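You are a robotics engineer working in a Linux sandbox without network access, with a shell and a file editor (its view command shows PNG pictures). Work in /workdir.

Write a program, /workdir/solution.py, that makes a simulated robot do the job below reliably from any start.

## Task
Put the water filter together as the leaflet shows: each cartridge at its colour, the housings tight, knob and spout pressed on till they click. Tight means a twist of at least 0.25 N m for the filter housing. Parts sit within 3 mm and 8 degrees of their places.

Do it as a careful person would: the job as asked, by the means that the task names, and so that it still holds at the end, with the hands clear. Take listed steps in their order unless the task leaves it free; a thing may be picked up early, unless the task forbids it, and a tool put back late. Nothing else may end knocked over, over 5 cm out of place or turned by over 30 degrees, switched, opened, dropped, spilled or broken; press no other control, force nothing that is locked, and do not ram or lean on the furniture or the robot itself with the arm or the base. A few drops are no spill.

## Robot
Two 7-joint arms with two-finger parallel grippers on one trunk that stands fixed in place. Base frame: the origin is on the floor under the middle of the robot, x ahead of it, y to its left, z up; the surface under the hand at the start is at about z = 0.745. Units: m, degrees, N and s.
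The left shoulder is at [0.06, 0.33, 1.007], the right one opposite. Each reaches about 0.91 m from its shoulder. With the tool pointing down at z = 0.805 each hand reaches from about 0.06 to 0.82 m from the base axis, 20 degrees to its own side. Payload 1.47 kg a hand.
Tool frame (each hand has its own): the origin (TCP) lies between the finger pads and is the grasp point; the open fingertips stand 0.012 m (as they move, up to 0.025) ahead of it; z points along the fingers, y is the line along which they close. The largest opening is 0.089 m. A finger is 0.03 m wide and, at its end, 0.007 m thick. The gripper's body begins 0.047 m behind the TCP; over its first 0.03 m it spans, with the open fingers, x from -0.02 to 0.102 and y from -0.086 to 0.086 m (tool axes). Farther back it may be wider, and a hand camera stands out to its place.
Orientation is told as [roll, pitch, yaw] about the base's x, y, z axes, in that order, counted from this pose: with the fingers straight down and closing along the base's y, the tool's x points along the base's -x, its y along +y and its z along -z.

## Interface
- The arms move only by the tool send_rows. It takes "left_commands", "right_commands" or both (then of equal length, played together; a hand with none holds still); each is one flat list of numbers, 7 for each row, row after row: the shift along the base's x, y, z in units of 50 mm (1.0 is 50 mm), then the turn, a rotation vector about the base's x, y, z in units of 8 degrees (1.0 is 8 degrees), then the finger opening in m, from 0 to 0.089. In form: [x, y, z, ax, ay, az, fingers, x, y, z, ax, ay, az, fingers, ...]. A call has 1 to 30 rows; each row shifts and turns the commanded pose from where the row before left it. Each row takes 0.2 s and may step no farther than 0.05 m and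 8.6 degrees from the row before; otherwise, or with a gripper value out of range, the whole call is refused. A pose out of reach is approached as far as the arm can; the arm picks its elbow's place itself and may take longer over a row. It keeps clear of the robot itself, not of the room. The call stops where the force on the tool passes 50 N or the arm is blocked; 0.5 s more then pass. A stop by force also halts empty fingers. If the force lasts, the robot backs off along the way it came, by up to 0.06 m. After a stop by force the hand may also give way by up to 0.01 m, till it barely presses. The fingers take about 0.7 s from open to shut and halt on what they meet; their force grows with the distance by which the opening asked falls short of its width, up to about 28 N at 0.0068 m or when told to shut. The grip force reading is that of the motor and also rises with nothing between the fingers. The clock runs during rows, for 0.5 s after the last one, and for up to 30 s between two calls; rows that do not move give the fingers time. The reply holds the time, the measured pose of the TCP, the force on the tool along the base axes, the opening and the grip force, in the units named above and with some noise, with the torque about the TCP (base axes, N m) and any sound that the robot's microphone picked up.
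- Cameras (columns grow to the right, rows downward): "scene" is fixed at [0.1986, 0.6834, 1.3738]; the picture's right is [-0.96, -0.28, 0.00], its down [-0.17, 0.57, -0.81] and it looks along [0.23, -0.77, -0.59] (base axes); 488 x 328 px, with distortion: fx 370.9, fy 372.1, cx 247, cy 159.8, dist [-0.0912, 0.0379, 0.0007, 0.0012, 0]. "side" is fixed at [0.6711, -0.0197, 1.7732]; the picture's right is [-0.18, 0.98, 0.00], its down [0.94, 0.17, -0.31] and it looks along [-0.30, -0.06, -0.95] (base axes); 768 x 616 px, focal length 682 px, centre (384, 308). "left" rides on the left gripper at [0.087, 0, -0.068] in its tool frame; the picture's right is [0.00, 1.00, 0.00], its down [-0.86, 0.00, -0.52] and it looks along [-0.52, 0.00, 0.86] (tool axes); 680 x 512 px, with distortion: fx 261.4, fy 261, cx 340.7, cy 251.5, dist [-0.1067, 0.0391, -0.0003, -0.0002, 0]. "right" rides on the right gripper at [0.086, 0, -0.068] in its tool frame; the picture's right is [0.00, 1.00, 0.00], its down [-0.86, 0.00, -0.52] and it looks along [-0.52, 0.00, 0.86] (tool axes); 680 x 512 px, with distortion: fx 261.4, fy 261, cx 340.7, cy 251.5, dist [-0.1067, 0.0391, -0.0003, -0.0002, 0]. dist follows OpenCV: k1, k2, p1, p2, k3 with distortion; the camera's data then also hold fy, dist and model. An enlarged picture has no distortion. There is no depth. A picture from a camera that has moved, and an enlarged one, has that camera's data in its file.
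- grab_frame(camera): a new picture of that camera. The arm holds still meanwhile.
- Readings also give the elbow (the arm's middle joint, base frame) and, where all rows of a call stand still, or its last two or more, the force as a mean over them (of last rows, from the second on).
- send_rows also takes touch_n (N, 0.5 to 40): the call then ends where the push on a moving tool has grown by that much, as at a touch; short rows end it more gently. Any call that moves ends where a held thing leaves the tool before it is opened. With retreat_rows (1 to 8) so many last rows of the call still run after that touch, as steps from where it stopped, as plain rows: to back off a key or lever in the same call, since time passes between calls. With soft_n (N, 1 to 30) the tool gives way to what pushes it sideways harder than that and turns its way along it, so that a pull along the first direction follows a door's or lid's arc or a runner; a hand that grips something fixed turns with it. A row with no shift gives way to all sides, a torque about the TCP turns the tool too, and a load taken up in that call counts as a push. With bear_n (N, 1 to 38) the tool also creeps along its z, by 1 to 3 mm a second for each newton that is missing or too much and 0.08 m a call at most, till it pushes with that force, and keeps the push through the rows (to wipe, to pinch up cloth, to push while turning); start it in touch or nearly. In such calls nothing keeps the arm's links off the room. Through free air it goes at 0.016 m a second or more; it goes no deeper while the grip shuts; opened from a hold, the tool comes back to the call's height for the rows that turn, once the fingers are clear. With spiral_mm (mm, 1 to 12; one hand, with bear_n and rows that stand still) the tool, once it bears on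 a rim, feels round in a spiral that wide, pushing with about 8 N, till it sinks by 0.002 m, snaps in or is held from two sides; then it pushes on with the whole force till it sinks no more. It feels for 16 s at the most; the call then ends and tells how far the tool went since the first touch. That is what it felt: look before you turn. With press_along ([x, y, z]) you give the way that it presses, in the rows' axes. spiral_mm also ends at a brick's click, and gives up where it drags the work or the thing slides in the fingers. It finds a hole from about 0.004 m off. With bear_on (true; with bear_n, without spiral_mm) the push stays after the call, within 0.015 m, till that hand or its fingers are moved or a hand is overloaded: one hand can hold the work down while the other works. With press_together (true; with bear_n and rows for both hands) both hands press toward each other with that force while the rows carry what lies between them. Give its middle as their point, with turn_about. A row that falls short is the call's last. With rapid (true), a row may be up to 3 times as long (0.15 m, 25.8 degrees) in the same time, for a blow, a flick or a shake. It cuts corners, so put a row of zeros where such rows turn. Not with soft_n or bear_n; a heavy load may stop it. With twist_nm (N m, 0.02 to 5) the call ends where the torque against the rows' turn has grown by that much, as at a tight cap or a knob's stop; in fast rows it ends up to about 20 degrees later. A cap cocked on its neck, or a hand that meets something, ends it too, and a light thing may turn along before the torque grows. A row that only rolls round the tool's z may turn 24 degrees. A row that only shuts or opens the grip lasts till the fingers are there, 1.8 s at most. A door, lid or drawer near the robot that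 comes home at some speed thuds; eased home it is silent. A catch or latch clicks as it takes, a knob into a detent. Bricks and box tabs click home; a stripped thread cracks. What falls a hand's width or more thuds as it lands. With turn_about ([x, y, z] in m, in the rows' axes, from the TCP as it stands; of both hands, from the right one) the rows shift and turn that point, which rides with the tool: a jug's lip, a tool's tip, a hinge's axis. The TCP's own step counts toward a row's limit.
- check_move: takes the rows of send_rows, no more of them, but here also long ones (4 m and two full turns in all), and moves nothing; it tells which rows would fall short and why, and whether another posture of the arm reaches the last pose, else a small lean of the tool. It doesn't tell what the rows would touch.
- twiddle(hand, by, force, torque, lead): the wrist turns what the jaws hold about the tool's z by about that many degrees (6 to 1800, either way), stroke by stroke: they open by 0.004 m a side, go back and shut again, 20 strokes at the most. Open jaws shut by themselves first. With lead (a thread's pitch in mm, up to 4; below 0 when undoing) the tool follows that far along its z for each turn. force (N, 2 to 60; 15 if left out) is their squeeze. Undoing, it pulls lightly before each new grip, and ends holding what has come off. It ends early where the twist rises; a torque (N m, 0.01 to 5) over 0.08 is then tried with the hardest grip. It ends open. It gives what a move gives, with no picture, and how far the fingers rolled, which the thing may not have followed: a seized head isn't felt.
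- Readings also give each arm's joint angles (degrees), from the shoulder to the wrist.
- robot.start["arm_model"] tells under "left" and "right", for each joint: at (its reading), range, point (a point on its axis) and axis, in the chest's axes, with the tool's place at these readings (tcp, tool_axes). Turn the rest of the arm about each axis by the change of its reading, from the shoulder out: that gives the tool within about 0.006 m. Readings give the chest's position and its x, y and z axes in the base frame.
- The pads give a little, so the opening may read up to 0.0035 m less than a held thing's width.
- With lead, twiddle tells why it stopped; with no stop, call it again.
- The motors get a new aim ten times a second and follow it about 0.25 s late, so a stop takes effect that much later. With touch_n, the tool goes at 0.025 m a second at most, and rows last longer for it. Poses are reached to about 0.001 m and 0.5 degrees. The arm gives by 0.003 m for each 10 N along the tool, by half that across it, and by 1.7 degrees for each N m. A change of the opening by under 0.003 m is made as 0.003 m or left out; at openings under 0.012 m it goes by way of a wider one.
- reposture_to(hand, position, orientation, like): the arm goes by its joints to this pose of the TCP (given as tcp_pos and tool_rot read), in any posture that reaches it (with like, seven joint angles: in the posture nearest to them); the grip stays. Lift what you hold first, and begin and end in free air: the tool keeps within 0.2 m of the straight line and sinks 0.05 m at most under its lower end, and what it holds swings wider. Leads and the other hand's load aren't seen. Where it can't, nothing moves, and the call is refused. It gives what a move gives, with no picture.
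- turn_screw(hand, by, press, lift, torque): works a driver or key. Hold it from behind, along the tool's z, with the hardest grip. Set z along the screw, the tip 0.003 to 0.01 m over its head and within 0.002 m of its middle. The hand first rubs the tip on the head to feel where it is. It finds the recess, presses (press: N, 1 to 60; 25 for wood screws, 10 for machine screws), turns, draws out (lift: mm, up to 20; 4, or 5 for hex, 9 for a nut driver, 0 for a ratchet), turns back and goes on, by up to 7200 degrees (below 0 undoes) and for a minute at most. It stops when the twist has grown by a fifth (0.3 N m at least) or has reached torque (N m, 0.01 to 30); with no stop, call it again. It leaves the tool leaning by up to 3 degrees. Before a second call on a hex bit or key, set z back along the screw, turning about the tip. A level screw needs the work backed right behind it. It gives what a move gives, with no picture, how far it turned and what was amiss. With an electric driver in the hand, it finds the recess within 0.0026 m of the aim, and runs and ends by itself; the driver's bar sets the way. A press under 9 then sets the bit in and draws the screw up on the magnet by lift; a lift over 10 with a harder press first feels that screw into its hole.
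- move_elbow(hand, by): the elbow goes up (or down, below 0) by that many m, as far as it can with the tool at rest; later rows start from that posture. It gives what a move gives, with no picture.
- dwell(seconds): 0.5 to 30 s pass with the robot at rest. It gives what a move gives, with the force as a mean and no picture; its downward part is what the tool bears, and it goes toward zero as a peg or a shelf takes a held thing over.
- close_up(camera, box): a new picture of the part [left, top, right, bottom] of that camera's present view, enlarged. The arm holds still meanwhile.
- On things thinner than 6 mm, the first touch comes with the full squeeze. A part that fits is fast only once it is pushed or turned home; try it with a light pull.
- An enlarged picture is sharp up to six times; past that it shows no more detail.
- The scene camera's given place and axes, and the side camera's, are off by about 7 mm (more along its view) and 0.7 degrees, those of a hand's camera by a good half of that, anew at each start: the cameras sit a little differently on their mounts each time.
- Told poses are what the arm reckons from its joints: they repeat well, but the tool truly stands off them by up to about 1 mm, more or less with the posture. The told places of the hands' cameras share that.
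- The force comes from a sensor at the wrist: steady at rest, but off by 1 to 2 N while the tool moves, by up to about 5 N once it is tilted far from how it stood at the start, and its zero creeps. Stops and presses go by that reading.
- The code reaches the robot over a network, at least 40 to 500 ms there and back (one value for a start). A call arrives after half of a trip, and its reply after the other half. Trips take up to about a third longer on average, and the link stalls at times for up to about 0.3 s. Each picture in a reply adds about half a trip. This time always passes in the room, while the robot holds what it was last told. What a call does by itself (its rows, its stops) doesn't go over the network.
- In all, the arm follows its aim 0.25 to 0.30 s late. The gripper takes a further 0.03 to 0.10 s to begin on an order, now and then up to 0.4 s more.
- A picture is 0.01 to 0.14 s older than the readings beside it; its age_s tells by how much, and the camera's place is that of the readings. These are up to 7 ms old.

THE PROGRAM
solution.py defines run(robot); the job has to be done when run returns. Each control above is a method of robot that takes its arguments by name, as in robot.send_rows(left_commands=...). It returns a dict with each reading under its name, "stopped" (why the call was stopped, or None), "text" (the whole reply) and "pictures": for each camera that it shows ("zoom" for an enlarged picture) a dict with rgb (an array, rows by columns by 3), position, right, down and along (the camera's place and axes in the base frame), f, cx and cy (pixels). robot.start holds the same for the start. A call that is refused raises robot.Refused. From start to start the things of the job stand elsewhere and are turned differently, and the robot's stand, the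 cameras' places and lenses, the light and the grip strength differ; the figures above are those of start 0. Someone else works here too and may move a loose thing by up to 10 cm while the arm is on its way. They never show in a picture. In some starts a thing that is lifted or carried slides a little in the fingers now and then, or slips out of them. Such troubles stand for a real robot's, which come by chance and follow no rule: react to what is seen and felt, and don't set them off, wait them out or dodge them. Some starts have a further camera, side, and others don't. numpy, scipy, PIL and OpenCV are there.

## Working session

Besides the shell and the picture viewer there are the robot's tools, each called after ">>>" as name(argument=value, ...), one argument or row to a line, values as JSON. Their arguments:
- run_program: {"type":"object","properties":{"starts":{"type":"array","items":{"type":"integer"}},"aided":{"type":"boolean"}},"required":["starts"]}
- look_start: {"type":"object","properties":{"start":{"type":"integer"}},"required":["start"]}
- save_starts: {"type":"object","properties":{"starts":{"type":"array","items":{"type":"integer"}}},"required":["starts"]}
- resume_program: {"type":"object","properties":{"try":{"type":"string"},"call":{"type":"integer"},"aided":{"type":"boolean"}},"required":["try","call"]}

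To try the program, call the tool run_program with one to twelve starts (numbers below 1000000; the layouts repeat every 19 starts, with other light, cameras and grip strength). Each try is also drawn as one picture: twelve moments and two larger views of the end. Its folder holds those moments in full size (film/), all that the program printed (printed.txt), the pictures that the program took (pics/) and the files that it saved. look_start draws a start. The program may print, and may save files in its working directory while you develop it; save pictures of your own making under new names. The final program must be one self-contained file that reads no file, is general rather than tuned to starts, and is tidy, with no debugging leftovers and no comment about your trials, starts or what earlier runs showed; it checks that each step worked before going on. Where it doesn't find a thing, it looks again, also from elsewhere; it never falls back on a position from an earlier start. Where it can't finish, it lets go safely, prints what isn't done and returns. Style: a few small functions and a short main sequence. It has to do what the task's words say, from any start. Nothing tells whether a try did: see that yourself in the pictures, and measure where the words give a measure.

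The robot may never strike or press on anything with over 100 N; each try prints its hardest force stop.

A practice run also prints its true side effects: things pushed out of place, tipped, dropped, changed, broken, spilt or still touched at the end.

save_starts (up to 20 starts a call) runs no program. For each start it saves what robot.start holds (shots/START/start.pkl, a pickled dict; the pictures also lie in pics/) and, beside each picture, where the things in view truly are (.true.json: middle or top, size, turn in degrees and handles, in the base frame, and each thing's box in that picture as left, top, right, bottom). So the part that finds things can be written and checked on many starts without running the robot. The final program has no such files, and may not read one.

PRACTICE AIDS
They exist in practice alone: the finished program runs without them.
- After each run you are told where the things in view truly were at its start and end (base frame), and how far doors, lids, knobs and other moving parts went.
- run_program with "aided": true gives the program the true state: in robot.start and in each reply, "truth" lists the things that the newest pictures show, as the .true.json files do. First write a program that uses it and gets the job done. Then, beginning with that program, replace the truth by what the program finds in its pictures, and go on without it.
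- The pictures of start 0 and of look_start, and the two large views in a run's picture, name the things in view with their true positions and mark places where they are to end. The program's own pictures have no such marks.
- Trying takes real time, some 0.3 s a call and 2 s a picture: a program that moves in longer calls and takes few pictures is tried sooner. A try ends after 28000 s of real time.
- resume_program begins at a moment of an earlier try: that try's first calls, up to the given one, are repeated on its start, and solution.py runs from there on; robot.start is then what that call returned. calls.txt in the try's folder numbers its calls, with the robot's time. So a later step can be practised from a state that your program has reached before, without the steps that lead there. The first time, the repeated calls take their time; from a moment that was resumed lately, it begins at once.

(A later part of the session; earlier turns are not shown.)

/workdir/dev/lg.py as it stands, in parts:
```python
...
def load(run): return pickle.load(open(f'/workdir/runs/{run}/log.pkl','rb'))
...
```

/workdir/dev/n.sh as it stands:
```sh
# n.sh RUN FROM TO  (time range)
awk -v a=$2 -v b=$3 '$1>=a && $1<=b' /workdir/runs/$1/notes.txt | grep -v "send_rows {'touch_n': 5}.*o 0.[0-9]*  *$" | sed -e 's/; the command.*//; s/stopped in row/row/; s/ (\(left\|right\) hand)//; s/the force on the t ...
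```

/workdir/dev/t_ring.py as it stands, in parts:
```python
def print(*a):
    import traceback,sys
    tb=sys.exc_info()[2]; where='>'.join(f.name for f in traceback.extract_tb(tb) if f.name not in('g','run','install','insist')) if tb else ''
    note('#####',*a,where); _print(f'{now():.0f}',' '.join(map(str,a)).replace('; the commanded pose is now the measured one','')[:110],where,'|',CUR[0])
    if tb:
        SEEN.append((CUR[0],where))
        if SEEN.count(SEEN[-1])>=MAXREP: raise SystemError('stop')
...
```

>>> run_program(
  starts=[108,109,110,113,115,116],
)

```text
start 108: the program ran to its end; ended at 1657 s after 650 calls; force stops 0; side effects: none; picture: runs/069_start108/film.png
truly, at the start (base frame, m): seal ring middle [0.414, 0.13, 0.758], turned -7.0 degrees; sediment cartridge middle [0.714, 0.266, 0.792], turned -13.0 degrees; cartridge stopper middle [0.675, 0.192, 0.757], turned 157.0 degrees; seal ring middle [0.403, 0.044, 0.758], turned -7.0 degrees; carbon cartridge middle [0.608, 0.348, 0.792], turned 112.0 degrees; cartridge stopper middle [0.478, 0.299, 0.757], turned -30.0 degrees; seal ring middle [0.392, -0.043, 0.758], turned -7.0 degrees; ceramic cartridge middle [0.548, 0.285, 0.792], turned -15.0 degrees; cartridge stopper middle [0.432, 0.229, 0.757], turned -124.0 degrees; filter housing middle [0.562, -0.174, 0.771], turned -118.0 degrees; filter housing middle [0.63, -0.295, 0.771], turned 123.0 degrees; filter housing middle [0.422, -0.181, 0.771], turned 63.0 degrees; swan spout middle [0.635, -0.004, 0.835], turned -110.0 degrees; tap knob middle [0.35, -0.133, 0.755], turned -153.0 degrees; seal rest middle [0.403, 0.044, 0.75], turned -97.0 degrees; spout stand middle [0.641, 0.011, 0.759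], turned -110.0 degrees
truly, at the end (base frame, m): seal ring middle [0.525, 0.17, 0.777], turned 4.0 degrees; sediment cartridge middle [0.525, 0.17, 0.834], turned -23.0 degrees; cartridge stopper middle [0.525, 0.17, 0.887], turned 147.0 degrees; seal ring middle [0.525, 0.085, 0.777], turned -12.0 degrees; carbon cartridge middle [0.525, 0.085, 0.834], turned 82.0 degrees; cartridge stopper middle [0.525, 0.084, 0.887], turned -59.0 degrees; seal ring middle [0.525, 0.0, 0.777], turned -12.0 degrees; ceramic cartridge middle [0.525, 0.0, 0.834], turned -45.0 degrees; cartridge stopper middle [0.525, 0.0, 0.888], turned -164.0 degrees; filter housing middle [0.525, 0.0, 0.85], turned 145.0 degrees; filter housing middle [0.525, 0.085, 0.85], turned 157.0 degrees; filter housing middle [0.525, 0.17, 0.85], turned -172.0 degrees; swan spout middle [0.549, -0.106, 0.854], turned -89.0 degrees; tap knob middle [0.499, -0.078, 0.785], turned 76.0 degrees; spout stand middle [0.641, 0.01, 0.759], turned -110.0 degrees; leaflet middle [0.832, -0.038, 0.878], turned -93.0 degrees

start 109: the program ran to its end; ended at 1635 s after 658 calls; force stops 0; side effects: none; picture: runs/069_start109/film.png
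truly, at the start (base frame, m): seal ring middle [0.399, 0.067, 0.758], turned -1.0 degrees; sediment cartridge middle [0.652, 0.172, 0.792], turned -146.0 degrees; cartridge stopper middle [0.38, 0.375, 0.757], turned 149.0 degrees; seal ring middle [0.397, -0.02, 0.758], turned -1.0 degrees; carbon cartridge middle [0.459, 0.38, 0.792], turned -58.0 degrees; cartridge stopper middle [0.662, 0.284, 0.757], turned -114.0 degrees; seal ring middle [0.395, -0.107, 0.758], turned -1.0 degrees; ceramic cartridge middle [0.5, 0.271, 0.792], turned -146.0 degrees; cartridge stopper middle [0.667, 0.448, 0.757], turned 87.0 degrees; filter housing middle [0.709, -0.207, 0.771], turned -180.0 degrees; filter housing middle [0.538, -0.336, 0.771], turned 88.0 degrees; filter housing middle [0.551, -0.223, 0.771], turned 118.0 degrees; swan spout middle [0.648, 0.017, 0.835], turned -67.0 degrees; tap knob middle [0.474, -0.135, 0.755], turned 53.0 degrees; seal rest middle [0.397, -0.02, 0.75], turned -91.0 degrees
truly, at the end (base frame, m): seal ring middle [0.525, 0.17, 0.777], turned 4.0 degrees; sediment cartridge middle [0.525, 0.17, 0.834], turned -156.0 degrees; cartridge stopper middle [0.526, 0.17, 0.888], turned 119.0 degrees; seal ring middle [0.525, 0.085, 0.777], turned -6.0 degrees; carbon cartridge middle [0.525, 0.085, 0.834], turned -99.0 degrees; cartridge stopper middle [0.526, 0.085, 0.888], turned -144.0 degrees; seal ring middle [0.525, 0.0, 0.777], turned 3.0 degrees; ceramic cartridge middle [0.525, 0.0, 0.834], turned -176.0 degrees; cartridge stopper middle [0.525, 0.0, 0.888], turned 97.0 degrees; filter housing middle [0.525, 0.0, 0.85], turned 158.0 degrees; filter housing middle [0.525, 0.085, 0.85], turned 168.0 degrees; filter housing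 middle [0.525, 0.17, 0.85], turned -173.0 degrees; swan spout middle [0.549, -0.106, 0.854], turned -89.0 degrees; tap knob middle [0.499, -0.078, 0.785], turned 62.0 degrees; spout stand middle [0.642, 0.031, 0.759], turned -67.0 degrees; seal rest middle [0.397, -0.021, 0.75], turned -92.0 degrees

start 110: the program ran to its end; ended at 1806 s after 718 calls; force stops 0; side effects: none; picture: runs/069_start110/film.png
truly, at the start (base frame, m): seal ring middle [0.468, 0.149, 0.758], turned -10.0 degrees; sediment cartridge middle [0.664, 0.21, 0.792], turned 139.0 degrees; cartridge stopper middle [0.56, 0.424, 0.757], turned -97.0 degrees; seal ring middle [0.453, 0.064, 0.758], turned -10.0 degrees; carbon cartridge middle [0.571, 0.353, 0.792], turned -150.0 degrees; cartridge stopper middle [0.447, 0.349, 0.757], turned -43.0 degrees; seal ring middle [0.438, -0.022, 0.758], turned -10.0 degrees; ceramic cartridge middle [0.544, 0.229, 0.792], turned 32.0 degrees; cartridge stopper middle [0.712, 0.129, 0.757], turned 90.0 degrees; filter housing middle [0.807, -0.237, 0.771], turned 65.0 degrees; filter housing middle [0.642, -0.31, 0.771], turned 78.0 degrees; filter housing middle [0.594, -0.198, 0.815], turned 29.0 degrees; swan spout middle [0.671, -0.105, 0.835], turned -101.0 degrees; tap knob middle [0.454, -0.122, 0.755], turned -98.0 degrees; seal rest middle [0.453, 0.064, 0.75], turned -100.0 degrees; ribbed roller middle [0.455, 0.51, 0.765], turned -90.0 degrees
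truly, at the end (base frame, m): seal ring middle [0.574, 0.085, 0.777], turned -23.0 degrees; sediment cartridge middle [0.575, 0.17, 0.834], turned 131.0 degrees; cartridge stopper middle [0.576, 0.17, 0.887], turned -126.0 degrees; seal ring middle [0.575, 0.0, 0.777], turned -28.0 degrees; carbon cartridge middle [0.575, 0.085, 0.834], turned 180.0 degrees; cartridge stopper middle [0.575, 0.085, 0.887], turned -74.0 degrees; seal ring middle [0.575, 0.169, 0.777], turned 15.0 degrees; ceramic cartridge middle [0.575, 0.0, 0.834], turned -118.0 degrees; cartridge stopper middle [0.575, 0.0, 0.888], turned 80.0 degrees; filter housing middle [0.575, 0.0, 0.85], turned 44.0 degrees; filter housing middle [0.575, 0.085, 0.85], turned 163.0 degrees; filter housing middle [0.575, 0.17, 0.85], turned 52.0 degrees; swan spout middle [0.6, -0.106, 0.854], turned -89.0 degrees; tap knob middle [0.549, -0.078, 0.785], turned 139.0 degrees; spout stand middle [0.673, -0.09, 0.759], turned -101.0 degrees; seal rest middle [0.454, 0.064, 0.75], turned -100.0 degrees
781 Trouble with the housing: its thread does not catch put>catch_thread | hous+0.09

start 113: the program ran to its end; ended at 1522 s after 613 calls; force stops 1, the hardest at 50 N; side effects: none; picture: runs/069_start113/film.png
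truly, at the start (base frame, m): seal ring middle [0.46, 0.167, 0.758], turned -3.0 degrees; sediment cartridge middle [0.761, 0.246, 0.792], turned -72.0 degrees; cartridge stopper middle [0.449, 0.384, 0.757], turned 98.0 degrees; seal ring middle [0.456, 0.081, 0.758], turned -3.0 degrees; carbon cartridge middle [0.655, 0.331, 0.792], turned 64.0 degrees; cartridge stopper middle [0.816, 0.371, 0.757], turned -77.0 degrees; seal ring middle [0.453, -0.006, 0.758], turned -3.0 degrees; ceramic cartridge middle [0.633, 0.256, 0.792], turned -156.0 degrees; cartridge stopper middle [0.707, 0.087, 0.757], turned -157.0 degrees; filter housing middle [0.644, -0.162, 0.815], turned -25.0 degrees; filter housing middle [0.616, -0.254, 0.771], turned -79.0 degrees; filter housing middle [0.482, -0.263, 0.771], turned 0.0 degrees; swan spout middle [0.678, -0.068, 0.835], turned -103.0 degrees; tap knob middle [0.427, -0.097, 0.755], turned 99.0 degrees; brown studded roller middle [0.465, 0.585, 0.76], turned -90.0 degrees; red studded roller middle [0.47, 0.66, 0.76], turned -90.0 degrees
truly, at the end (base frame, m): seal ring middle [0.575, 0.171, 0.777], turned 6.0 degrees; sediment cartridge middle [0.575, 0.17, 0.835], turned -81.0 degrees; cartridge stopper middle [0.575, 0.17, 0.888], turned 68.0 degrees; seal ring middle [0.575, 0.085, 0.777], turned 10.0 degrees; carbon cartridge middle [0.575, 0.085, 0.834], turned 5.0 degrees; cartridge stopper middle [0.576, 0.0, 0.887], turned -107.0 degrees; seal ring middle [0.575, 0.0, 0.777], turned -19.0 degrees; ceramic cartridge middle [0.575, 0.0, 0.834], turned 164.0 degrees; cartridge stopper middle [0.575, 0.085, 0.887], turned -166.0 degrees; filter housing middle [0.575, 0.17, 0.85], turned -26.0 degrees;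 filter housing middle [0.575, 0.085, 0.85], turned 154.0 degrees; filter housing middle [0.575, 0.0, 0.85], turned 71.0 degrees; swan spout middle [0.599, -0.106, 0.854], turned -89.0 degrees; tap knob middle [0.549, -0.078, 0.785], turned -52.0 degrees; spout stand middle [0.681, -0.053, 0.759], turned -103.0 degrees; leaflet middle [0.874, -0.043, 0.878], turned -98.0 degrees

start 115: the program ran to its end; ended at 1683 s after 739 calls; force stops 0; side effects: none; picture: runs/069_start115/film.png
truly, at the start (base frame, m): seal ring middle [0.435, 0.148, 0.758], turned -1.0 degrees; sediment cartridge middle [0.666, 0.189, 0.792], turned -19.0 degrees; cartridge stopper middle [0.522, 0.366, 0.757], turned 63.0 degrees; seal ring middle [0.433, 0.061, 0.758], turned -1.0 degrees; carbon cartridge middle [0.559, 0.269, 0.792], turned 19.0 degrees; cartridge stopper middle [0.738, 0.265, 0.757], turned -8.0 degrees; seal ring middle [0.431, -0.026, 0.758], turned -1.0 degrees; ceramic cartridge middle [0.466, 0.243, 0.792], turned -128.0 degrees; cartridge stopper middle [0.683, 0.08, 0.757], turned 53.0 degrees; filter housing middle [0.752, -0.243, 0.771], turned -129.0 degrees; filter housing middle [0.656, -0.266, 0.771], turned 76.0 degrees; filter housing middle [0.493, -0.254, 0.771], turned -6.0 degrees; swan spout middle [0.677, -0.065, 0.835], turned -78.0 degrees; tap knob middle [0.456, -0.13, 0.755], turned -68.0 degrees; seal rest middle [0.433, 0.061, 0.75], turned -91.0 degrees; spout stand middle [0.674, -0.05, 0.759], turned -78.0 degrees
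truly, at the end (base frame, m): seal ring middle [0.575, 0.0, 0.777], turned 124.0 degrees; sediment cartridge middle [0.575, 0.17, 0.834], turned -29.0 degrees; cartridge stopper middle [0.575, 0.17, 0.888], turned 42.0 degrees; seal ring middle [0.575, 0.086, 0.777], turned 44.0 degrees; carbon cartridge middle [0.575, 0.085, 0.834], turned 9.0 degrees; cartridge stopper middle [0.575, -0.001, 0.887], turned -30.0 degrees; seal ring middle [0.575, 0.17, 0.777], turned 25.0 degrees; ceramic cartridge middle [0.575, 0.0, 0.834], turned -168.0 degrees; cartridge stopper middle [0.575, 0.085, 0.888], turned 55.0 degrees; filter housing middle [0.575, 0.0, 0.85], turned 118.0 degrees; filter housing middle [0.575, 0.085, 0.85], turned 152.0 degrees; filter housing middle [0.575, 0.17, 0.85], turned 174.0 degrees; swan spout middle [0.599, -0.106, 0.854], turned -89.0 degrees; tap knob middle [0.549, -0.078, 0.785], turned 148.0 degrees; spout stand middle [0.675, -0.05, 0.759], turned -78.0 degrees; seal rest middle [0.435, 0.062, 0.75], turned -91.0 degrees
278 Trouble with the ring: stopped in row 8 (right hand): the held thing left the tool put>carry>go | ring-0.09
1214 Trouble with the housing: stopped in row 11 (right hand): the held thing left the tool regrip>hand_over>travel>rise>go | hous-0.09

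start 116: the program ran to its end; ended at 1788 s after 780 calls; force stops 0; side effects: none; picture: runs/069_start116/film.png
truly, at the start (base frame, m): seal ring middle [0.438, 0.182, 0.758], turned 12.0 degrees; sediment cartridge middle [0.726, 0.267, 0.792], turned 109.0 degrees; cartridge stopper middle [0.747, 0.142, 0.757], turned 113.0 degrees; seal ring middle [0.456, 0.097, 0.758], turned 12.0 degrees; carbon cartridge middle [0.572, 0.34, 0.792], turned 105.0 degrees; cartridge stopper middle [0.423, 0.341, 0.757], turned 7.0 degrees; seal ring middle [0.474, 0.012, 0.758], turned 12.0 degrees; ceramic cartridge middle [0.594, 0.249, 0.792], turned -42.0 degrees; cartridge stopper middle [0.614, 0.45, 0.757], turned -140.0 degrees; filter housing middle [0.686, -0.196, 0.771], turned 177.0 degrees; filter housing middle [0.686, -0.364, 0.771], turned -71.0 degrees; filter housing middle [0.542, -0.247, 0.771], turned -179.0 degrees; swan spout middle [0.753, 0.028, 0.835], turned -52.0 degrees; tap knob middle [0.494, -0.112, 0.755], turned 51.0 degrees; seal rest middle [0.456, 0.097, 0.75], turned -78.0 degrees; ribbed roller middle [0.455, 0.51, 0.765], turned -90.0 degrees
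truly, at the end (base frame, m): seal ring middle [0.575, 0.17, 0.777], turned -35.0 degrees; sediment cartridge middle [0.575, 0.17, 0.834], turned 99.0 degrees; cartridge stopper middle [0.575, -0.001, 0.886], turned 104.0 degrees; seal ring middle [0.575, 0.085, 0.777], turned 25.0 degrees; carbon cartridge middle [0.575, 0.085, 0.834], turned 75.0 degrees; cartridge stopper middle [0.576, 0.17, 0.887], turned -14.0 degrees; seal ring middle [0.575, 0.0, 0.777], turned 7.0 degrees; ceramic cartridge middle [0.575, 0.0, 0.834], turned -122.0 degrees; cartridge stopper middle [0.576, 0.085, 0.886], turned 109.0 degrees; filter housing middle [0.575, 0.17, 0.85], turned -174.0 degrees; filter housing middle [0.575, 0.0, 0.85], turned 119.0 degrees; filter housing middle [0.575, 0.085, 0.85], turned 159.0 degrees; swan spout middle [0.599, -0.106, 0.854], turned -91.0 degrees; tap knob middle [0.549, -0.078, 0.785], turned -69.0 degrees; seal rest middle [0.458, 0.1, 0.75], turned -78.0 degrees; spout stand middle [0.744, 0.04, 0.759], turned -53.0 degrees
1221 Trouble with the housing: the fingers did not close on it regrip>hand_over>seize | hous-0.09
```

```bash
cd /workdir; grep -B6 -A8 "passed its limit" runs/069_start113/notes.txt | sed -e 's/; the command.*//; s/stopped in row/row/; s/the force on the tool changed by as much as was asked/TOUCH/; s/send_rows //; s/  */ /g' | cut -c1-330; echo; sh dev/n.sh 069_start110 700 960 190; echo; sh dev/n.sh 069_start116 1160 1330 190
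```

```text
1212 c478 fit check_seated v60 housing 0.80 d [ 0.9 -1.3 0. ] r [0. 0. 0.4] at [ 0.5758 -0.0015 0.7878] tilt 0
1212 c478 put 
1212 c478 choose housing [ 0.576 -0.002 0.857] right g0 tilt 0 roll 18 cpu 0.1
1227 c485 fit check_seated v61 housing 0.74 d [0.6 0.3 0. ] r [ 0. 0. -0.2] at [5.756e-01 1.000e-04 7.878e-01] tilt 0
1235 c490 r {'touch_n': 5} [5.754e-01 2.000e-04 9.323e-01] F [-0.3 0.6 -0.8] o 0.0679 
1236 c491 r {'touch_n': 5} [5.755e-01 1.000e-04 9.276e-01] F [-0.2 0.7 -0.4] o 0.0679 
1302 c492 r twiddle {'by': 1440} [0.5771 0.0024 0.9185] F [ 5. 3.9 -0.7] o 0.0488 the force on the tool passed its limit at 50 N (the readings are from after the stop)
1314 c493 r twiddle {'by': 1440} [0.5771 0.0022 0.9189] F [-0.4 0.7 -0.5] o 0.0733 the twist at the wrist rose to the torque asked for 
1325 c499 r {'touch_n': 3} [ 5.755e-01 -3.000e-04 9.443e-01] F [-0.2 0.9 0.4] o 0.0 row 17 (right hand): TOUCH
1325 c499 touch_top 0.0
1327 c500 screw 
1327 c500 ===== knob-0.16
1327 c500 choose knob [ 0.428 -0.099 0.754] right g1 tilt 12 roll 16 cpu 7.7
1353 c505 fit find_again v62 knob 0.92 d [-1. 0.5 0. ] r [0. 0. 0.] at [ 0.4266 -0.0982 0.745 ] tilt 0
1361 c510 r {'touch_n': 5} [ 0.4279 -0.0965 0.7812] F [-0.8 0.9 -0.2] o 0.0445 

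704 c314 fit find_again v49 housing 0.83 d [ 0.4 -0.4 0. ] r [0. 0. 0.] at [ 0.595 -0.1983 0.745 ] tilt 0
716 c321 seize 0.0487 [-0.0572 -0.0011 0.1318]
716 c321 low_way none
725 c324 carry [-0.1 -0.9 -0.2] elbow [0.079 0.327 1.304] F [ 0.2 -0.1 -1.1] j [ 22.5 -6.5 -5.3 116.6 1.2 45.8 -3.9]
725 c325 fit line_up v50 housing 0.81 d [-0.1 -0. -1.2] r [ 0.2 0.1 -0.1] at [0.5746 0.1695 0.9194] tilt 0
725 c325 fit line_up v50 manifold 0.78 d [ 0.3 -0.2 0. ] r [ 0. 0. -0.] at [0.5753 0.0849 0.775 ] tilt 0
730 c330 fit line_up v51 housing 0.79 d [ 0.1 0. -0. ] r [ 0. -0.1 -0. ] at [0.5758 0.171 0.9207] tilt 0
730 c330 fit line_up v51 manifold 0.74 d [ 0.4 -0.4 0. ] r [0. 0. 0.] at [0.5753 0.0847 0.775 ] tilt 0
742 c335 l {'touch_n': 4} [0.5734 0.1709 1.0082] F [ 0.1 -0.3 -1. ] o 0.0487 
749 c336 l {'touch_n': 4} [0.573 0.1707 0.9495] F [ 0.2 -0.1 -1. ] o 0.0487 
752 c337 l {'touch_n': 4} [0.5726 0.1704 0.9358] F [ 0.2 0. -1. ] o 0.0487 
754 c338 l {'touch_n': 3} [0.5736 0.1709 0.9311] F [ 1.5 0.5 -3.9] o 0.0487 row 6: TOUCH
760 c339 l {'touch_n': 4} [0.5715 0.1683 0.9324] F [ 2.4 1.8 -1.8] o 0.0487 
762 c340 l {'touch_n': 4} [0.5733 0.1708 0.9313] F [ 0.4 -1.2 -0.9] o 0.0487 
764 c341 l {'touch_n': 3} [0.5732 0.1709 0.9313] F [ 0.4 -1.4 0.2] o 0.0487 row 5: TOUCH
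769 c342 l {'touch_n': 4} [0.5742 0.1717 0.9316] F [-1.1 -2.4 0.4] o 0.0487 row 20: TOUCH
771 c343 l {'touch_n': 4} [0.5726 0.1698 0.9316] F [0.4 0.2 0.3] o 0.0487 
772 c344 l {'touch_n': 3} [0.5725 0.1698 0.9316] F [ 0.5 -0.1 0.4] o 0.0487 row 3: TOUCH
779 c345 l {'touch_n': 4} [0.5721 0.1678 0.9317] F [ 1.6 1.8 -0.3] o 0.0487 row 29: TOUCH
781 c346 l {'touch_n': 4} [0.5716 0.1702 0.9318] F [ 1.8 -0.5 -0.3] o 0.0487 
781 c346 ##### Trouble with the housing: its thread does not catch put>catch_thread
803 c353 l {'touch_n': 4} [0.4583 0.3002 0.8905] F [ 0.5 0. -1.2] o 0.0487 
806 c354 l {'bear_n': 15} [0.4604 0.3002 0.8894] F [-3.2 0.6 13.4] o 0.0487 
806 c354 lower [ 2.5 0.2 -0.5]
813 c357 ===== hous+0.09
877 c387 fit examine v58 housing 0.75 d [-0.2 0.4 0.4] r [-0.3 1. -0.6] at [ 0.743 -0.2066 0.7714] tilt 91
896 c395 fit examine v60 housing 0.71 d [-0.1 -0.1 0.5] r [ 5.3 -0.9 -0.8] at [ 0.5736 -0.2955 0.7715] tilt 90
913 c403 fit examine v62 spout 0.71 d [ 0.4 -0.1 -0.2] r [-0.3 -0.7 0.9] at [ 0.6778 -0.0743 0.7552] tilt 2
913 c403 SWIVEL [ 0.28 -0.238 1.12 ] [ -27. -53. 25. 127. 20. 103. -117.]
936 c413 fit examine v64 housing 0.86 d [-2. 0.4 -0.5] r [ 0.1 0.8 -2.2] at [0.4628 0.3006 0.744 ] tilt 0
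936 c413 stock v52 [('kno', 0.454, -0.122, 0.754, 0), ('hou', 0.805, -0.236, 0.771, 90), ('hou', 0.641, -0.31, 0.772, 90), ('spo', 0.677, -0.077, 0.832, 2), ('hou', 0.463, 0.3, 0.814, 0)]
936 c413 choose housing [0.463 0.3 0.814] left g0 tilt 0 roll 2 cpu 1.1
950 c417 fit find_again v66 housing 0.85 d [ 0.2 -0.1 0. ] r [-0. -0. 1.2] at [0.463 0.3005 0.7451] tilt 0

1178 c492 fit find_again v66 housing 0.54 d [ 0.3 -4.7 0. ] r [0. 0. 3.6] at [ 0.6225 -0.3854 0.771 ] tilt 90
1190 c499 seize 0.0488 [-0.0615 -0.0003 0.0162]
1190 c499 choose housing [0.42 0.05 1.07] left g2 tilt 35 roll 76 cpu 0.3
1208 c506 fit hand_over v67 housing 0.73 d [-2.6 7. 8.2] r [-1.5 4.5 1.6] at [0.4174 0.0082 1.0292] tilt 47
1221 c514 ##### Trouble with the housing: the fingers did not close on it regrip>hand_over>seize
1258 c524 r {'touch_n': 4} [ 0.6784 -0.3583 0.7849] F [ 0.4 -0.1 1.6] o 0.0488 
1260 c525 r {'bear_n': 15} [ 0.6786 -0.3582 0.7848] F [-5. 0.6 13.7] o 0.0488 
1260 c525 lower [ 0.1 0.4 -0.3]
1268 c528 ===== hous-0.09
1296 c548 SWIVEL [ 0.28 -0.242 1.12 ] [ -28. -54. 25. 127. 20. 103. -118.]
1321 c558 fit examine v74 spout 0.75 d [ 0.2 0.3 -0. ] r [0.1 0. 0.2] at [0.736 0.051 0.7553] tilt 2
```

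>>> run_program(
  starts=[117,120,121,122,123,118],
)

```text
start 117: the program ran to its end; ended at 1881 s after 760 calls; force stops 0; side effects: none; picture: runs/070_start117/film.png
truly, at the start (base frame, m): seal ring middle [0.477, 0.168, 0.758], turned 6.0 degrees; sediment cartridge middle [0.718, 0.194, 0.792], turned -158.0 degrees; cartridge stopper middle [0.653, 0.174, 0.757], turned -144.0 degrees; seal ring middle [0.486, 0.081, 0.758], turned 6.0 degrees; carbon cartridge middle [0.577, 0.323, 0.792], turned 8.0 degrees; cartridge stopper middle [0.643, 0.385, 0.757], turned -175.0 degrees; seal ring middle [0.495, -0.005, 0.758], turned 6.0 degrees; ceramic cartridge middle [0.697, 0.261, 0.792], turned 114.0 degrees; cartridge stopper middle [0.761, 0.096, 0.757], turned -70.0 degrees; filter housing middle [0.71, -0.192, 0.771], turned -108.0 degrees; filter housing middle [0.723, -0.291, 0.771], turned -86.0 degrees; filter housing middle [0.523, -0.26, 0.771], turned 151.0 degrees; swan spout middle [0.678, -0.044, 0.835], turned -81.0 degrees; tap knob middle [0.466, -0.089, 0.755], turned 60.0 degrees; seal rest middle [0.486, 0.081, 0.75], turned -84.0 degrees; spout stand middle [0.676, -0.029, 0.759], turned -81.0 degrees
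truly, at the end (base frame, m): seal ring middle [0.575, 0.17, 0.777], turned -6.0 degrees; sediment cartridge middle [0.575, 0.17, 0.834], turned -138.0 degrees; cartridge stopper middle [0.575, 0.0, 0.887], turned -174.0 degrees; seal ring middle [0.575, 0.085, 0.777], turned 20.0 degrees; carbon cartridge middle [0.575, 0.085, 0.834], turned -22.0 degrees; cartridge stopper middle [0.575, 0.17, 0.888], turned 155.0 degrees; seal ring middle [0.574, 0.0, 0.777], turned -39.0 degrees; ceramic cartridge middle [0.575, 0.0, 0.834], turned 75.0 degrees; cartridge stopper middle [0.575, 0.085, 0.888], turned -79.0 degrees; filter housing middle [0.575, 0.085, 0.85], turned 150.0 degrees; filter housing middle [0.575, 0.0, 0.85], turned 144.0 degrees; filter housing middle [0.575, 0.17, 0.85], turned -174.0 degrees; swan spout middle [0.599, -0.106, 0.854], turned -90.0 degrees; tap knob middle [0.549, -0.078, 0.785], turned 40.0 degrees; spout stand middle [0.676, -0.029, 0.759], turned -81.0 degrees; seal rest middle [0.486, 0.082, 0.75], turned -84.0 degrees
637 Trouble with the stopper: it is not where it was take>pick_up>find_again | stop-car

start 120: the program ran to its end; ended at 1744 s after 647 calls; force stops 0; side effects: none; picture: runs/070_start120/film.png
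truly, at the start (base frame, m): seal ring middle [0.389, 0.089, 0.758], turned -2.0 degrees; sediment cartridge middle [0.67, 0.104, 0.792], turned 178.0 degrees; cartridge stopper middle [0.389, 0.269, 0.757], turned -85.0 degrees; seal ring middle [0.386, 0.002, 0.758], turned -2.0 degrees; carbon cartridge middle [0.622, 0.207, 0.792], turned -94.0 degrees; cartridge stopper middle [0.541, 0.347, 0.757], turned 72.0 degrees; seal ring middle [0.383, -0.085, 0.758], turned -2.0 degrees; ceramic cartridge middle [0.523, 0.241, 0.792], turned -120.0 degrees; cartridge stopper middle [0.424, 0.203, 0.757], turned -93.0 degrees; filter housing middle [0.696, -0.31, 0.771], turned -25.0 degrees; filter housing middle [0.433, -0.335, 0.771], turned 119.0 degrees; filter housing middle [0.571, -0.263, 0.815], turned 24.0 degrees; swan spout middle [0.606, -0.099, 0.835], turned -90.0 degrees; tap knob middle [0.461, -0.154, 0.755], turned -104.0 degrees; seal rest middle [0.386, 0.002, 0.75], turned -92.0 degrees; spout stand middle [0.607, -0.084, 0.759], turned -90.0 degrees
truly, at the end (base frame, m): seal ring middle [0.526, -0.05, 0.777], turned -17.0 degrees; sediment cartridge middle [0.525, 0.12, 0.834], turned 177.0 degrees; cartridge stopper middle [0.525, 0.12, 0.887], turned -95.0 degrees; seal ring middle [0.526, 0.035, 0.777], turned -7.0 degrees; carbon cartridge middle [0.525, 0.035, 0.834], turned -114.0 degrees; cartridge stopper middle [0.525, -0.05, 0.887], turned 39.0 degrees; seal ring middle [0.525, 0.12, 0.777], turned 23.0 degrees; ceramic cartridge middle [0.525, -0.05, 0.834], turned -170.0 degrees; cartridge stopper middle [0.526, 0.036, 0.887], turned -109.0 degrees; filter housing middle [0.525, -0.05, 0.85], turned 145.0 degrees; filter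 housing middle [0.525, 0.035, 0.85], turned 157.0 degrees; filter housing middle [0.525, 0.12, 0.85], turned 53.0 degrees; swan spout middle [0.549, -0.156, 0.854], turned -90.0 degrees; tap knob middle [0.499, -0.128, 0.785], turned 166.0 degrees; spout stand middle [0.606, -0.084, 0.759], turned -90.0 degrees; ribbed roller middle [0.405, 0.46, 0.765], turned -90.0 degrees
607 Trouble with the stopper: it is not where it was take>pick_up>find_again | stop-car

start 121: the program ran to its end; ended at 1512 s after 629 calls; force stops 0; side effects: none; picture: runs/070_start121/film.png
truly, at the start (base frame, m): seal ring middle [0.47, 0.164, 0.758], turned -3.0 degrees; sediment cartridge middle [0.563, 0.307, 0.792], turned -101.0 degrees; cartridge stopper middle [0.471, 0.346, 0.757], turned -140.0 degrees; seal ring middle [0.466, 0.077, 0.758], turned -3.0 degrees; carbon cartridge middle [0.667, 0.38, 0.792], turned 142.0 degrees; cartridge stopper middle [0.677, 0.129, 0.757], turned -125.0 degrees; seal ring middle [0.462, -0.01, 0.758], turned -3.0 degrees; ceramic cartridge middle [0.662, 0.2, 0.792], turned -19.0 degrees; cartridge stopper middle [0.672, 0.286, 0.757], turned 96.0 degrees; filter housing middle [0.666, -0.216, 0.771], turned 36.0 degrees; filter housing middle [0.553, -0.283, 0.771], turned -46.0 degrees; filter housing middle [0.532, -0.148, 0.815], turned 60.0 degrees; swan spout middle [0.696, -0.048, 0.835], turned -94.0 degrees; tap knob middle [0.422, -0.159, 0.755], turned -11.0 degrees; brown studded roller middle [0.465, 0.585, 0.76], turned -90.0 degrees; red studded roller middle [0.47, 0.66, 0.76], turned -90.0 degrees
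truly, at the end (base frame, m): seal ring middle [0.575, 0.17, 0.777], turned 14.0 degrees; sediment cartridge middle [0.575, 0.17, 0.834], turned -122.0 degrees; cartridge stopper middle [0.575, 0.084, 0.888], turned -170.0 degrees; seal ring middle [0.575, 0.085, 0.777], turned 2.0 degrees; carbon cartridge middle [0.575, 0.085, 0.834], turned 112.0 degrees; cartridge stopper middle [0.575, 0.17, 0.886], turned -125.0 degrees; seal ring middle [0.575, 0.0, 0.777], turned -20.0 degrees; ceramic cartridge middle [0.575, 0.0, 0.834], turned -39.0 degrees; cartridge stopper middle [0.575, 0.0, 0.888], turned 66.0 degrees; filter housing middle [0.575, 0.0, 0.85], turned 64.0 degrees; filter housing middle [0.575, 0.085, 0.85], turned 153.0 degrees; filter housing middle [0.575, 0.17, 0.85], turned 87.0 degrees; swan spout middle [0.599, -0.106, 0.854], turned -89.0 degrees; tap knob middle [0.549, -0.078, 0.785], turned -154.0 degrees; spout stand middle [0.697, -0.033, 0.759], turned -94.0 degrees; seal rest middle [0.466, 0.078, 0.75], turned -93.0 degrees

start 122: the program ran to its end; ended at 2065 s after 835 calls; force stops 0; side effects: none; picture: runs/070_start122/film.png
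truly, at the start (base frame, m): seal ring middle [0.406, 0.135, 0.758], turned -5.0 degrees; sediment cartridge middle [0.666, 0.225, 0.792], turned 140.0 degrees; cartridge stopper middle [0.634, 0.155, 0.757], turned -107.0 degrees; seal ring middle [0.398, 0.049, 0.758], turned -5.0 degrees; carbon cartridge middle [0.554, 0.319, 0.792], turned -155.0 degrees; cartridge stopper middle [0.467, 0.268, 0.757], turned -94.0 degrees; seal ring middle [0.389, -0.038, 0.758], turned -5.0 degrees; ceramic cartridge middle [0.374, 0.264, 0.792], turned 18.0 degrees; cartridge stopper middle [0.617, 0.328, 0.757], turned -97.0 degrees; filter housing middle [0.687, -0.292, 0.771], turned 0.0 degrees; filter housing middle [0.555, -0.333, 0.771], turned 78.0 degrees; filter housing middle [0.501, -0.206, 0.771], turned -89.0 degrees; swan spout middle [0.636, -0.025, 0.835], turned -101.0 degrees; tap knob middle [0.395, -0.133, 0.755], turned -122.0 degrees; seal rest middle [0.398, 0.049, 0.75], turned -95.0 degrees; spout stand middle [0.639, -0.01, 0.759], turned -101.0 degrees
truly, at the end (base frame, m): seal ring middle [0.526, -0.05, 0.777], turned -30.0 degrees; sediment cartridge middle [0.525, 0.12, 0.834], turned 69.0 degrees; cartridge stopper middle [0.526, 0.034, 0.887], turned -124.0 degrees; seal ring middle [0.524, 0.12, 0.777], turned 0.0 degrees; carbon cartridge middle [0.525, 0.035, 0.834], turned 153.0 degrees; cartridge stopper middle [0.525, -0.05, 0.887], turned -26.0 degrees; seal ring middle [0.525, 0.035, 0.777], turned -6.0 degrees; ceramic cartridge middle [0.525, -0.05, 0.834], turned -10.0 degrees; cartridge stopper middle [0.525, 0.12, 0.888], turned -129.0 degrees; filter housing middle [0.525, 0.035, 0.85], turned 164.0 degrees; filter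 housing middle [0.525, 0.12, 0.85], turned -174.0 degrees; filter housing middle [0.525, -0.05, 0.85], turned 175.0 degrees; swan spout middle [0.55, -0.156, 0.854], turned -88.0 degrees; tap knob middle [0.499, -0.128, 0.785], turned 65.0 degrees; spout stand middle [0.638, -0.011, 0.759], turned -101.0 degrees; ribbed roller middle [0.405, 0.46, 0.765], turned -90.0 degrees
343 Trouble with the sediment cartridge: stopped in row 5 (left hand): the held thing left the tool put>carry>go | sedi+0.09
669 Trouble with the stopper: stopped in row 6 (left hand): the held thing left the tool put>carry>go | stop-sed
810 Trouble with the stopper: it is not where it was take>pick_up>find_again | stop-sed

start 123: the program ran to its end; ended at 1589 s after 663 calls; force stops 0; side effects: none; picture: runs/070_start123/film.png
truly, at the start (base frame, m): seal ring middle [0.394, 0.177, 0.758], turned 5.0 degrees; sediment cartridge middle [0.678, 0.288, 0.792], turned 4.0 degrees; cartridge stopper middle [0.611, 0.151, 0.757], turned -123.0 degrees; seal ring middle [0.401, 0.09, 0.758], turned 5.0 degrees; carbon cartridge middle [0.522, 0.299, 0.792], turned -158.0 degrees; cartridge stopper middle [0.587, 0.361, 0.757], turned -38.0 degrees; seal ring middle [0.409, 0.004, 0.758], turned 5.0 degrees; ceramic cartridge middle [0.598, 0.276, 0.792], turned -106.0 degrees; cartridge stopper middle [0.686, 0.182, 0.757], turned -43.0 degrees; filter housing middle [0.689, -0.229, 0.771], turned 75.0 degrees; filter housing middle [0.599, -0.325, 0.771], turned 127.0 degrees; filter housing middle [0.5, -0.208, 0.771], turned 93.0 degrees; swan spout middle [0.654, -0.12, 0.835], turned -99.0 degrees; tap knob middle [0.417, -0.129, 0.755], turned 125.0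 degrees; seal rest middle [0.401, 0.09, 0.75], turned -85.0 degrees; spout stand middle [0.656, -0.106, 0.759], turned -99.0 degrees
truly, at the end (base frame, m): seal ring middle [0.525, 0.17, 0.777], turned 15.0 degrees; sediment cartridge middle [0.525, 0.17, 0.834], turned -17.0 degrees; cartridge stopper middle [0.525, 0.0, 0.887], turned -153.0 degrees; seal ring middle [0.525, 0.085, 0.777], turned 10.0 degrees; carbon cartridge middle [0.525, 0.085, 0.834], turned 171.0 degrees; cartridge stopper middle [0.525, 0.085, 0.888], turned -69.0 degrees; seal ring middle [0.525, 0.0, 0.777], turned 13.0 degrees; ceramic cartridge middle [0.525, 0.0, 0.834], turned -137.0 degrees; cartridge stopper middle [0.526, 0.17, 0.887], turned -52.0 degrees; filter housing middle [0.525, 0.0, 0.85], turned 146.0 degrees; filter housing middle [0.525, 0.085, 0.85], turned 157.0 degrees; filter housing middle [0.525, 0.17, 0.85], turned -173.0 degrees; swan spout middle [0.549, -0.106, 0.854], turned -90.0 degrees; tap knob middle [0.499, -0.078, 0.785], turned -14.0 degrees; spout stand middle [0.656, -0.105, 0.759], turned -99.0 degrees; ribbed roller middle [0.405, 0.51, 0.765], turned -90.0 degrees

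start 118: the program ran to its end; ended at 1661 s after 715 calls; force stops 0; side effects: none; picture: runs/070_start118/film.png
truly, at the start (base frame, m): seal ring middle [0.463, 0.125, 0.758], turned 5.0 degrees; sediment cartridge middle [0.71, 0.21, 0.792], turned 28.0 degrees; cartridge stopper middle [0.663, 0.318, 0.757], turned 34.0 degrees; seal ring middle [0.471, 0.039, 0.758], turned 5.0 degrees; carbon cartridge middle [0.781, 0.29, 0.792], turned 46.0 degrees; cartridge stopper middle [0.465, 0.29, 0.757], turned 179.0 degrees; seal ring middle [0.479, -0.048, 0.758], turned 5.0 degrees; ceramic cartridge middle [0.591, 0.227, 0.792], turned 132.0 degrees; cartridge stopper middle [0.717, 0.025, 0.757], turned -109.0 degrees; filter housing middle [0.8, -0.282, 0.771], turned 87.0 degrees; filter housing middle [0.562, -0.314, 0.771], turned 79.0 degrees; filter housing middle [0.665, -0.227, 0.815], turned -1.0 degrees; swan spout middle [0.693, -0.142, 0.835], turned -118.0 degrees; tap knob middle [0.485, -0.156, 0.755], turned -140.0 degrees; seal rest middle [0.471, 0.039, 0.75], turned -85.0 degrees; spout stand middle [0.7, -0.129, 0.759], turned -118.0 degrees
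truly, at the end (base frame, m): seal ring middle [0.575, 0.12, 0.777], turned 1.0 degrees; sediment cartridge middle [0.575, 0.12, 0.834], turned 19.0 degrees; cartridge stopper middle [0.576, 0.119, 0.887], turned 8.0 degrees; seal ring middle [0.575, 0.035, 0.777], turned 5.0 degrees; carbon cartridge middle [0.575, 0.035, 0.834], turned 6.0 degrees; cartridge stopper middle [0.576, 0.035, 0.886], turned 155.0 degrees; seal ring middle [0.575, -0.049, 0.777], turned -4.0 degrees; ceramic cartridge middle [0.575, -0.05, 0.834], turned 124.0 degrees; cartridge stopper middle [0.575, -0.05, 0.888], turned -128.0 degrees; filter housing middle [0.575, -0.05, 0.85], turned 68.0 degrees; filter housing middle [0.575, 0.035, 0.85], turned 144.0 degrees; filter housing middle [0.575, 0.12, 0.85], turned -22.0 degrees; swan spout middle [0.599, -0.156, 0.854], turned -89.0 degrees; tap knob middle [0.549, -0.128, 0.785], turned 99.0 degrees; spout stand middle [0.699, -0.128, 0.759], turned -117.0 degrees; seal rest middle [0.471, 0.039, 0.75], turned -85.0 degrees
292 Trouble with the sediment cartridge: no hand can get at it take>pick_up>choose | sedi+0.09
```

```bash
cd /workdir; sh dev/n.sh 070_start118 80 110 700 | grep stock; sh dev/n.sh 070_start118 270 420 700; python - <<'E'
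import pickle,glob,numpy as np
for f in sorted(glob.glob('runs/069_*/track.pkl')+glob.glob('runs/070_*/track.pkl')):
    T=pickle.load(open(f,'rb')); o=[]
    for t in T:
        if np.linalg.norm(t['F'])>9 and not any(w in t['who'] for w in('lower','press','screw','catch_thread')): o.append((round(t['t']),t['arm'][0],t['who'][-40:],t['F'].round().tolist()))
    e=min((t['elbow'][1]-t['wall']) for t in T if t['arm']=='right')
    print(f.split('/')[1],f'elbow-wall {e:.3f}',len(o),o[:4])
E
```

```text
276 c122 carry [-0.4 0.3 -1. ] elbow [ 0.1541 -0.108 1.1811] F [ 0.1 0. -0.2] j [-101.8 -49.2 116.5 94.3 47. 67. -26.7]
276 c123 fit line_up v23 ring 0.80 d [ 0.4 1.3 -0.3] r [-0.1 0.1 0.1] at [ 0.5751 -0.0486 0.8251] tilt 0
276 c123 fit line_up v23 manifold 0.82 d [0.1 0.5 0. ] r [ 0. 0. -0.1] at [0.575 0.0355 0.775 ] tilt 0
281 c128 fit line_up v24 ring 0.76 d [-0.1 -0.2 -0.1] r [-0.4 0. 0. ] at [ 0.5741 -0.05 0.8267] tilt 1
281 c128 fit line_up v24 manifold 0.80 d [0.1 0.5 0. ] r [ 0. 0. -0.] at [0.575 0.0355 0.775 ] tilt 0
290 c133 r {'touch_n': 3} [ 0.5646 -0.0317 0.8234] F [ 0.1 -0.3 -0.2] o 0.0112 
292 c136 fit check_seated v25 ring 0.77 d [-0.3 1.4 0. ] r [0. 0. 0.1] at [ 0.5747 -0.0486 0.775 ] tilt 0
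292 c136 put 
292 c136 ===== sedi+0.09
292 c136 ##### Trouble with the sediment cartridge: no hand can get at it take>pick_up>choose
296 c137 ===== sedi+0.09
351 c167 fit examine v32 sediment 0.35 d [ 0.2 0.6 -0.9] r [ 2. -0.4 1.2] at [0.8362 0.4962 0.7611] tilt 88
375 c177 fit examine v34 spout 0.78 d [ 0.1 0.1 -0.2] r [-0.3 -0.3 1.2] at [ 0.7074 -0.1147 0.7552] tilt 2
399 c187 fit examine v36 sediment 0.84 d [-0.3 -0.8 -0.1] r [-0.1 0.1 -0.1] at [0.7095 0.2097 0.7449] tilt 0
399 c187 stock v26 [('sto', 0.465, 0.29, 0.757, 0), ('sto', 0.717, 0.025, 0.757, 0), ('sto', 0.663, 0.318, 0.757, 0), ('hou', 0.561, -0.313, 0.771, 89), ('hou', 0.665, -0.227, 0.814, 0), ('hou', 0.799, -0.281, 0.771, 89), ('kno', 0.485, -0.156, 0.754, 0), ('cer', 0.591, 0.227, 0.792, 0), ('car', 0.781, 0.291, 0.792, 0), ('spo', 0.706, -0.117, 0.832, 2), ('sed', 0.71, 0.21, 0.793, 0)]
399 c187 choose sediment cartridge [0.71 0.21 0.793] left g0 tilt 0 roll 0 cpu 0.2
414 c191 fit find_again v38 sediment 0.86 d [ 0.6 -0.4 0. ] r [ 0. -0. -0.] at [0.7101 0.2093 0.745 ] tilt 0
069_start108 elbow-wall -0.052 0 []
069_start109 elbow-wall -0.070 0 []
069_start110 elbow-wall -0.059 0 []
069_start113 elbow-wall -0.022 0 []
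069_start115 elbow-wall -0.040 0 []
069_start116 elbow-wall -0.041 0 []
070_start117 elbow-wall -0.113 0 []
070_start118 elbow-wall -0.107 0 []
070_start120 elbow-wall -0.104 0 []
070_start121 elbow-wall -0.082 0 []
070_start122 elbow-wall -0.065 0 []
070_start123 elbow-wall -0.048 0 []
```

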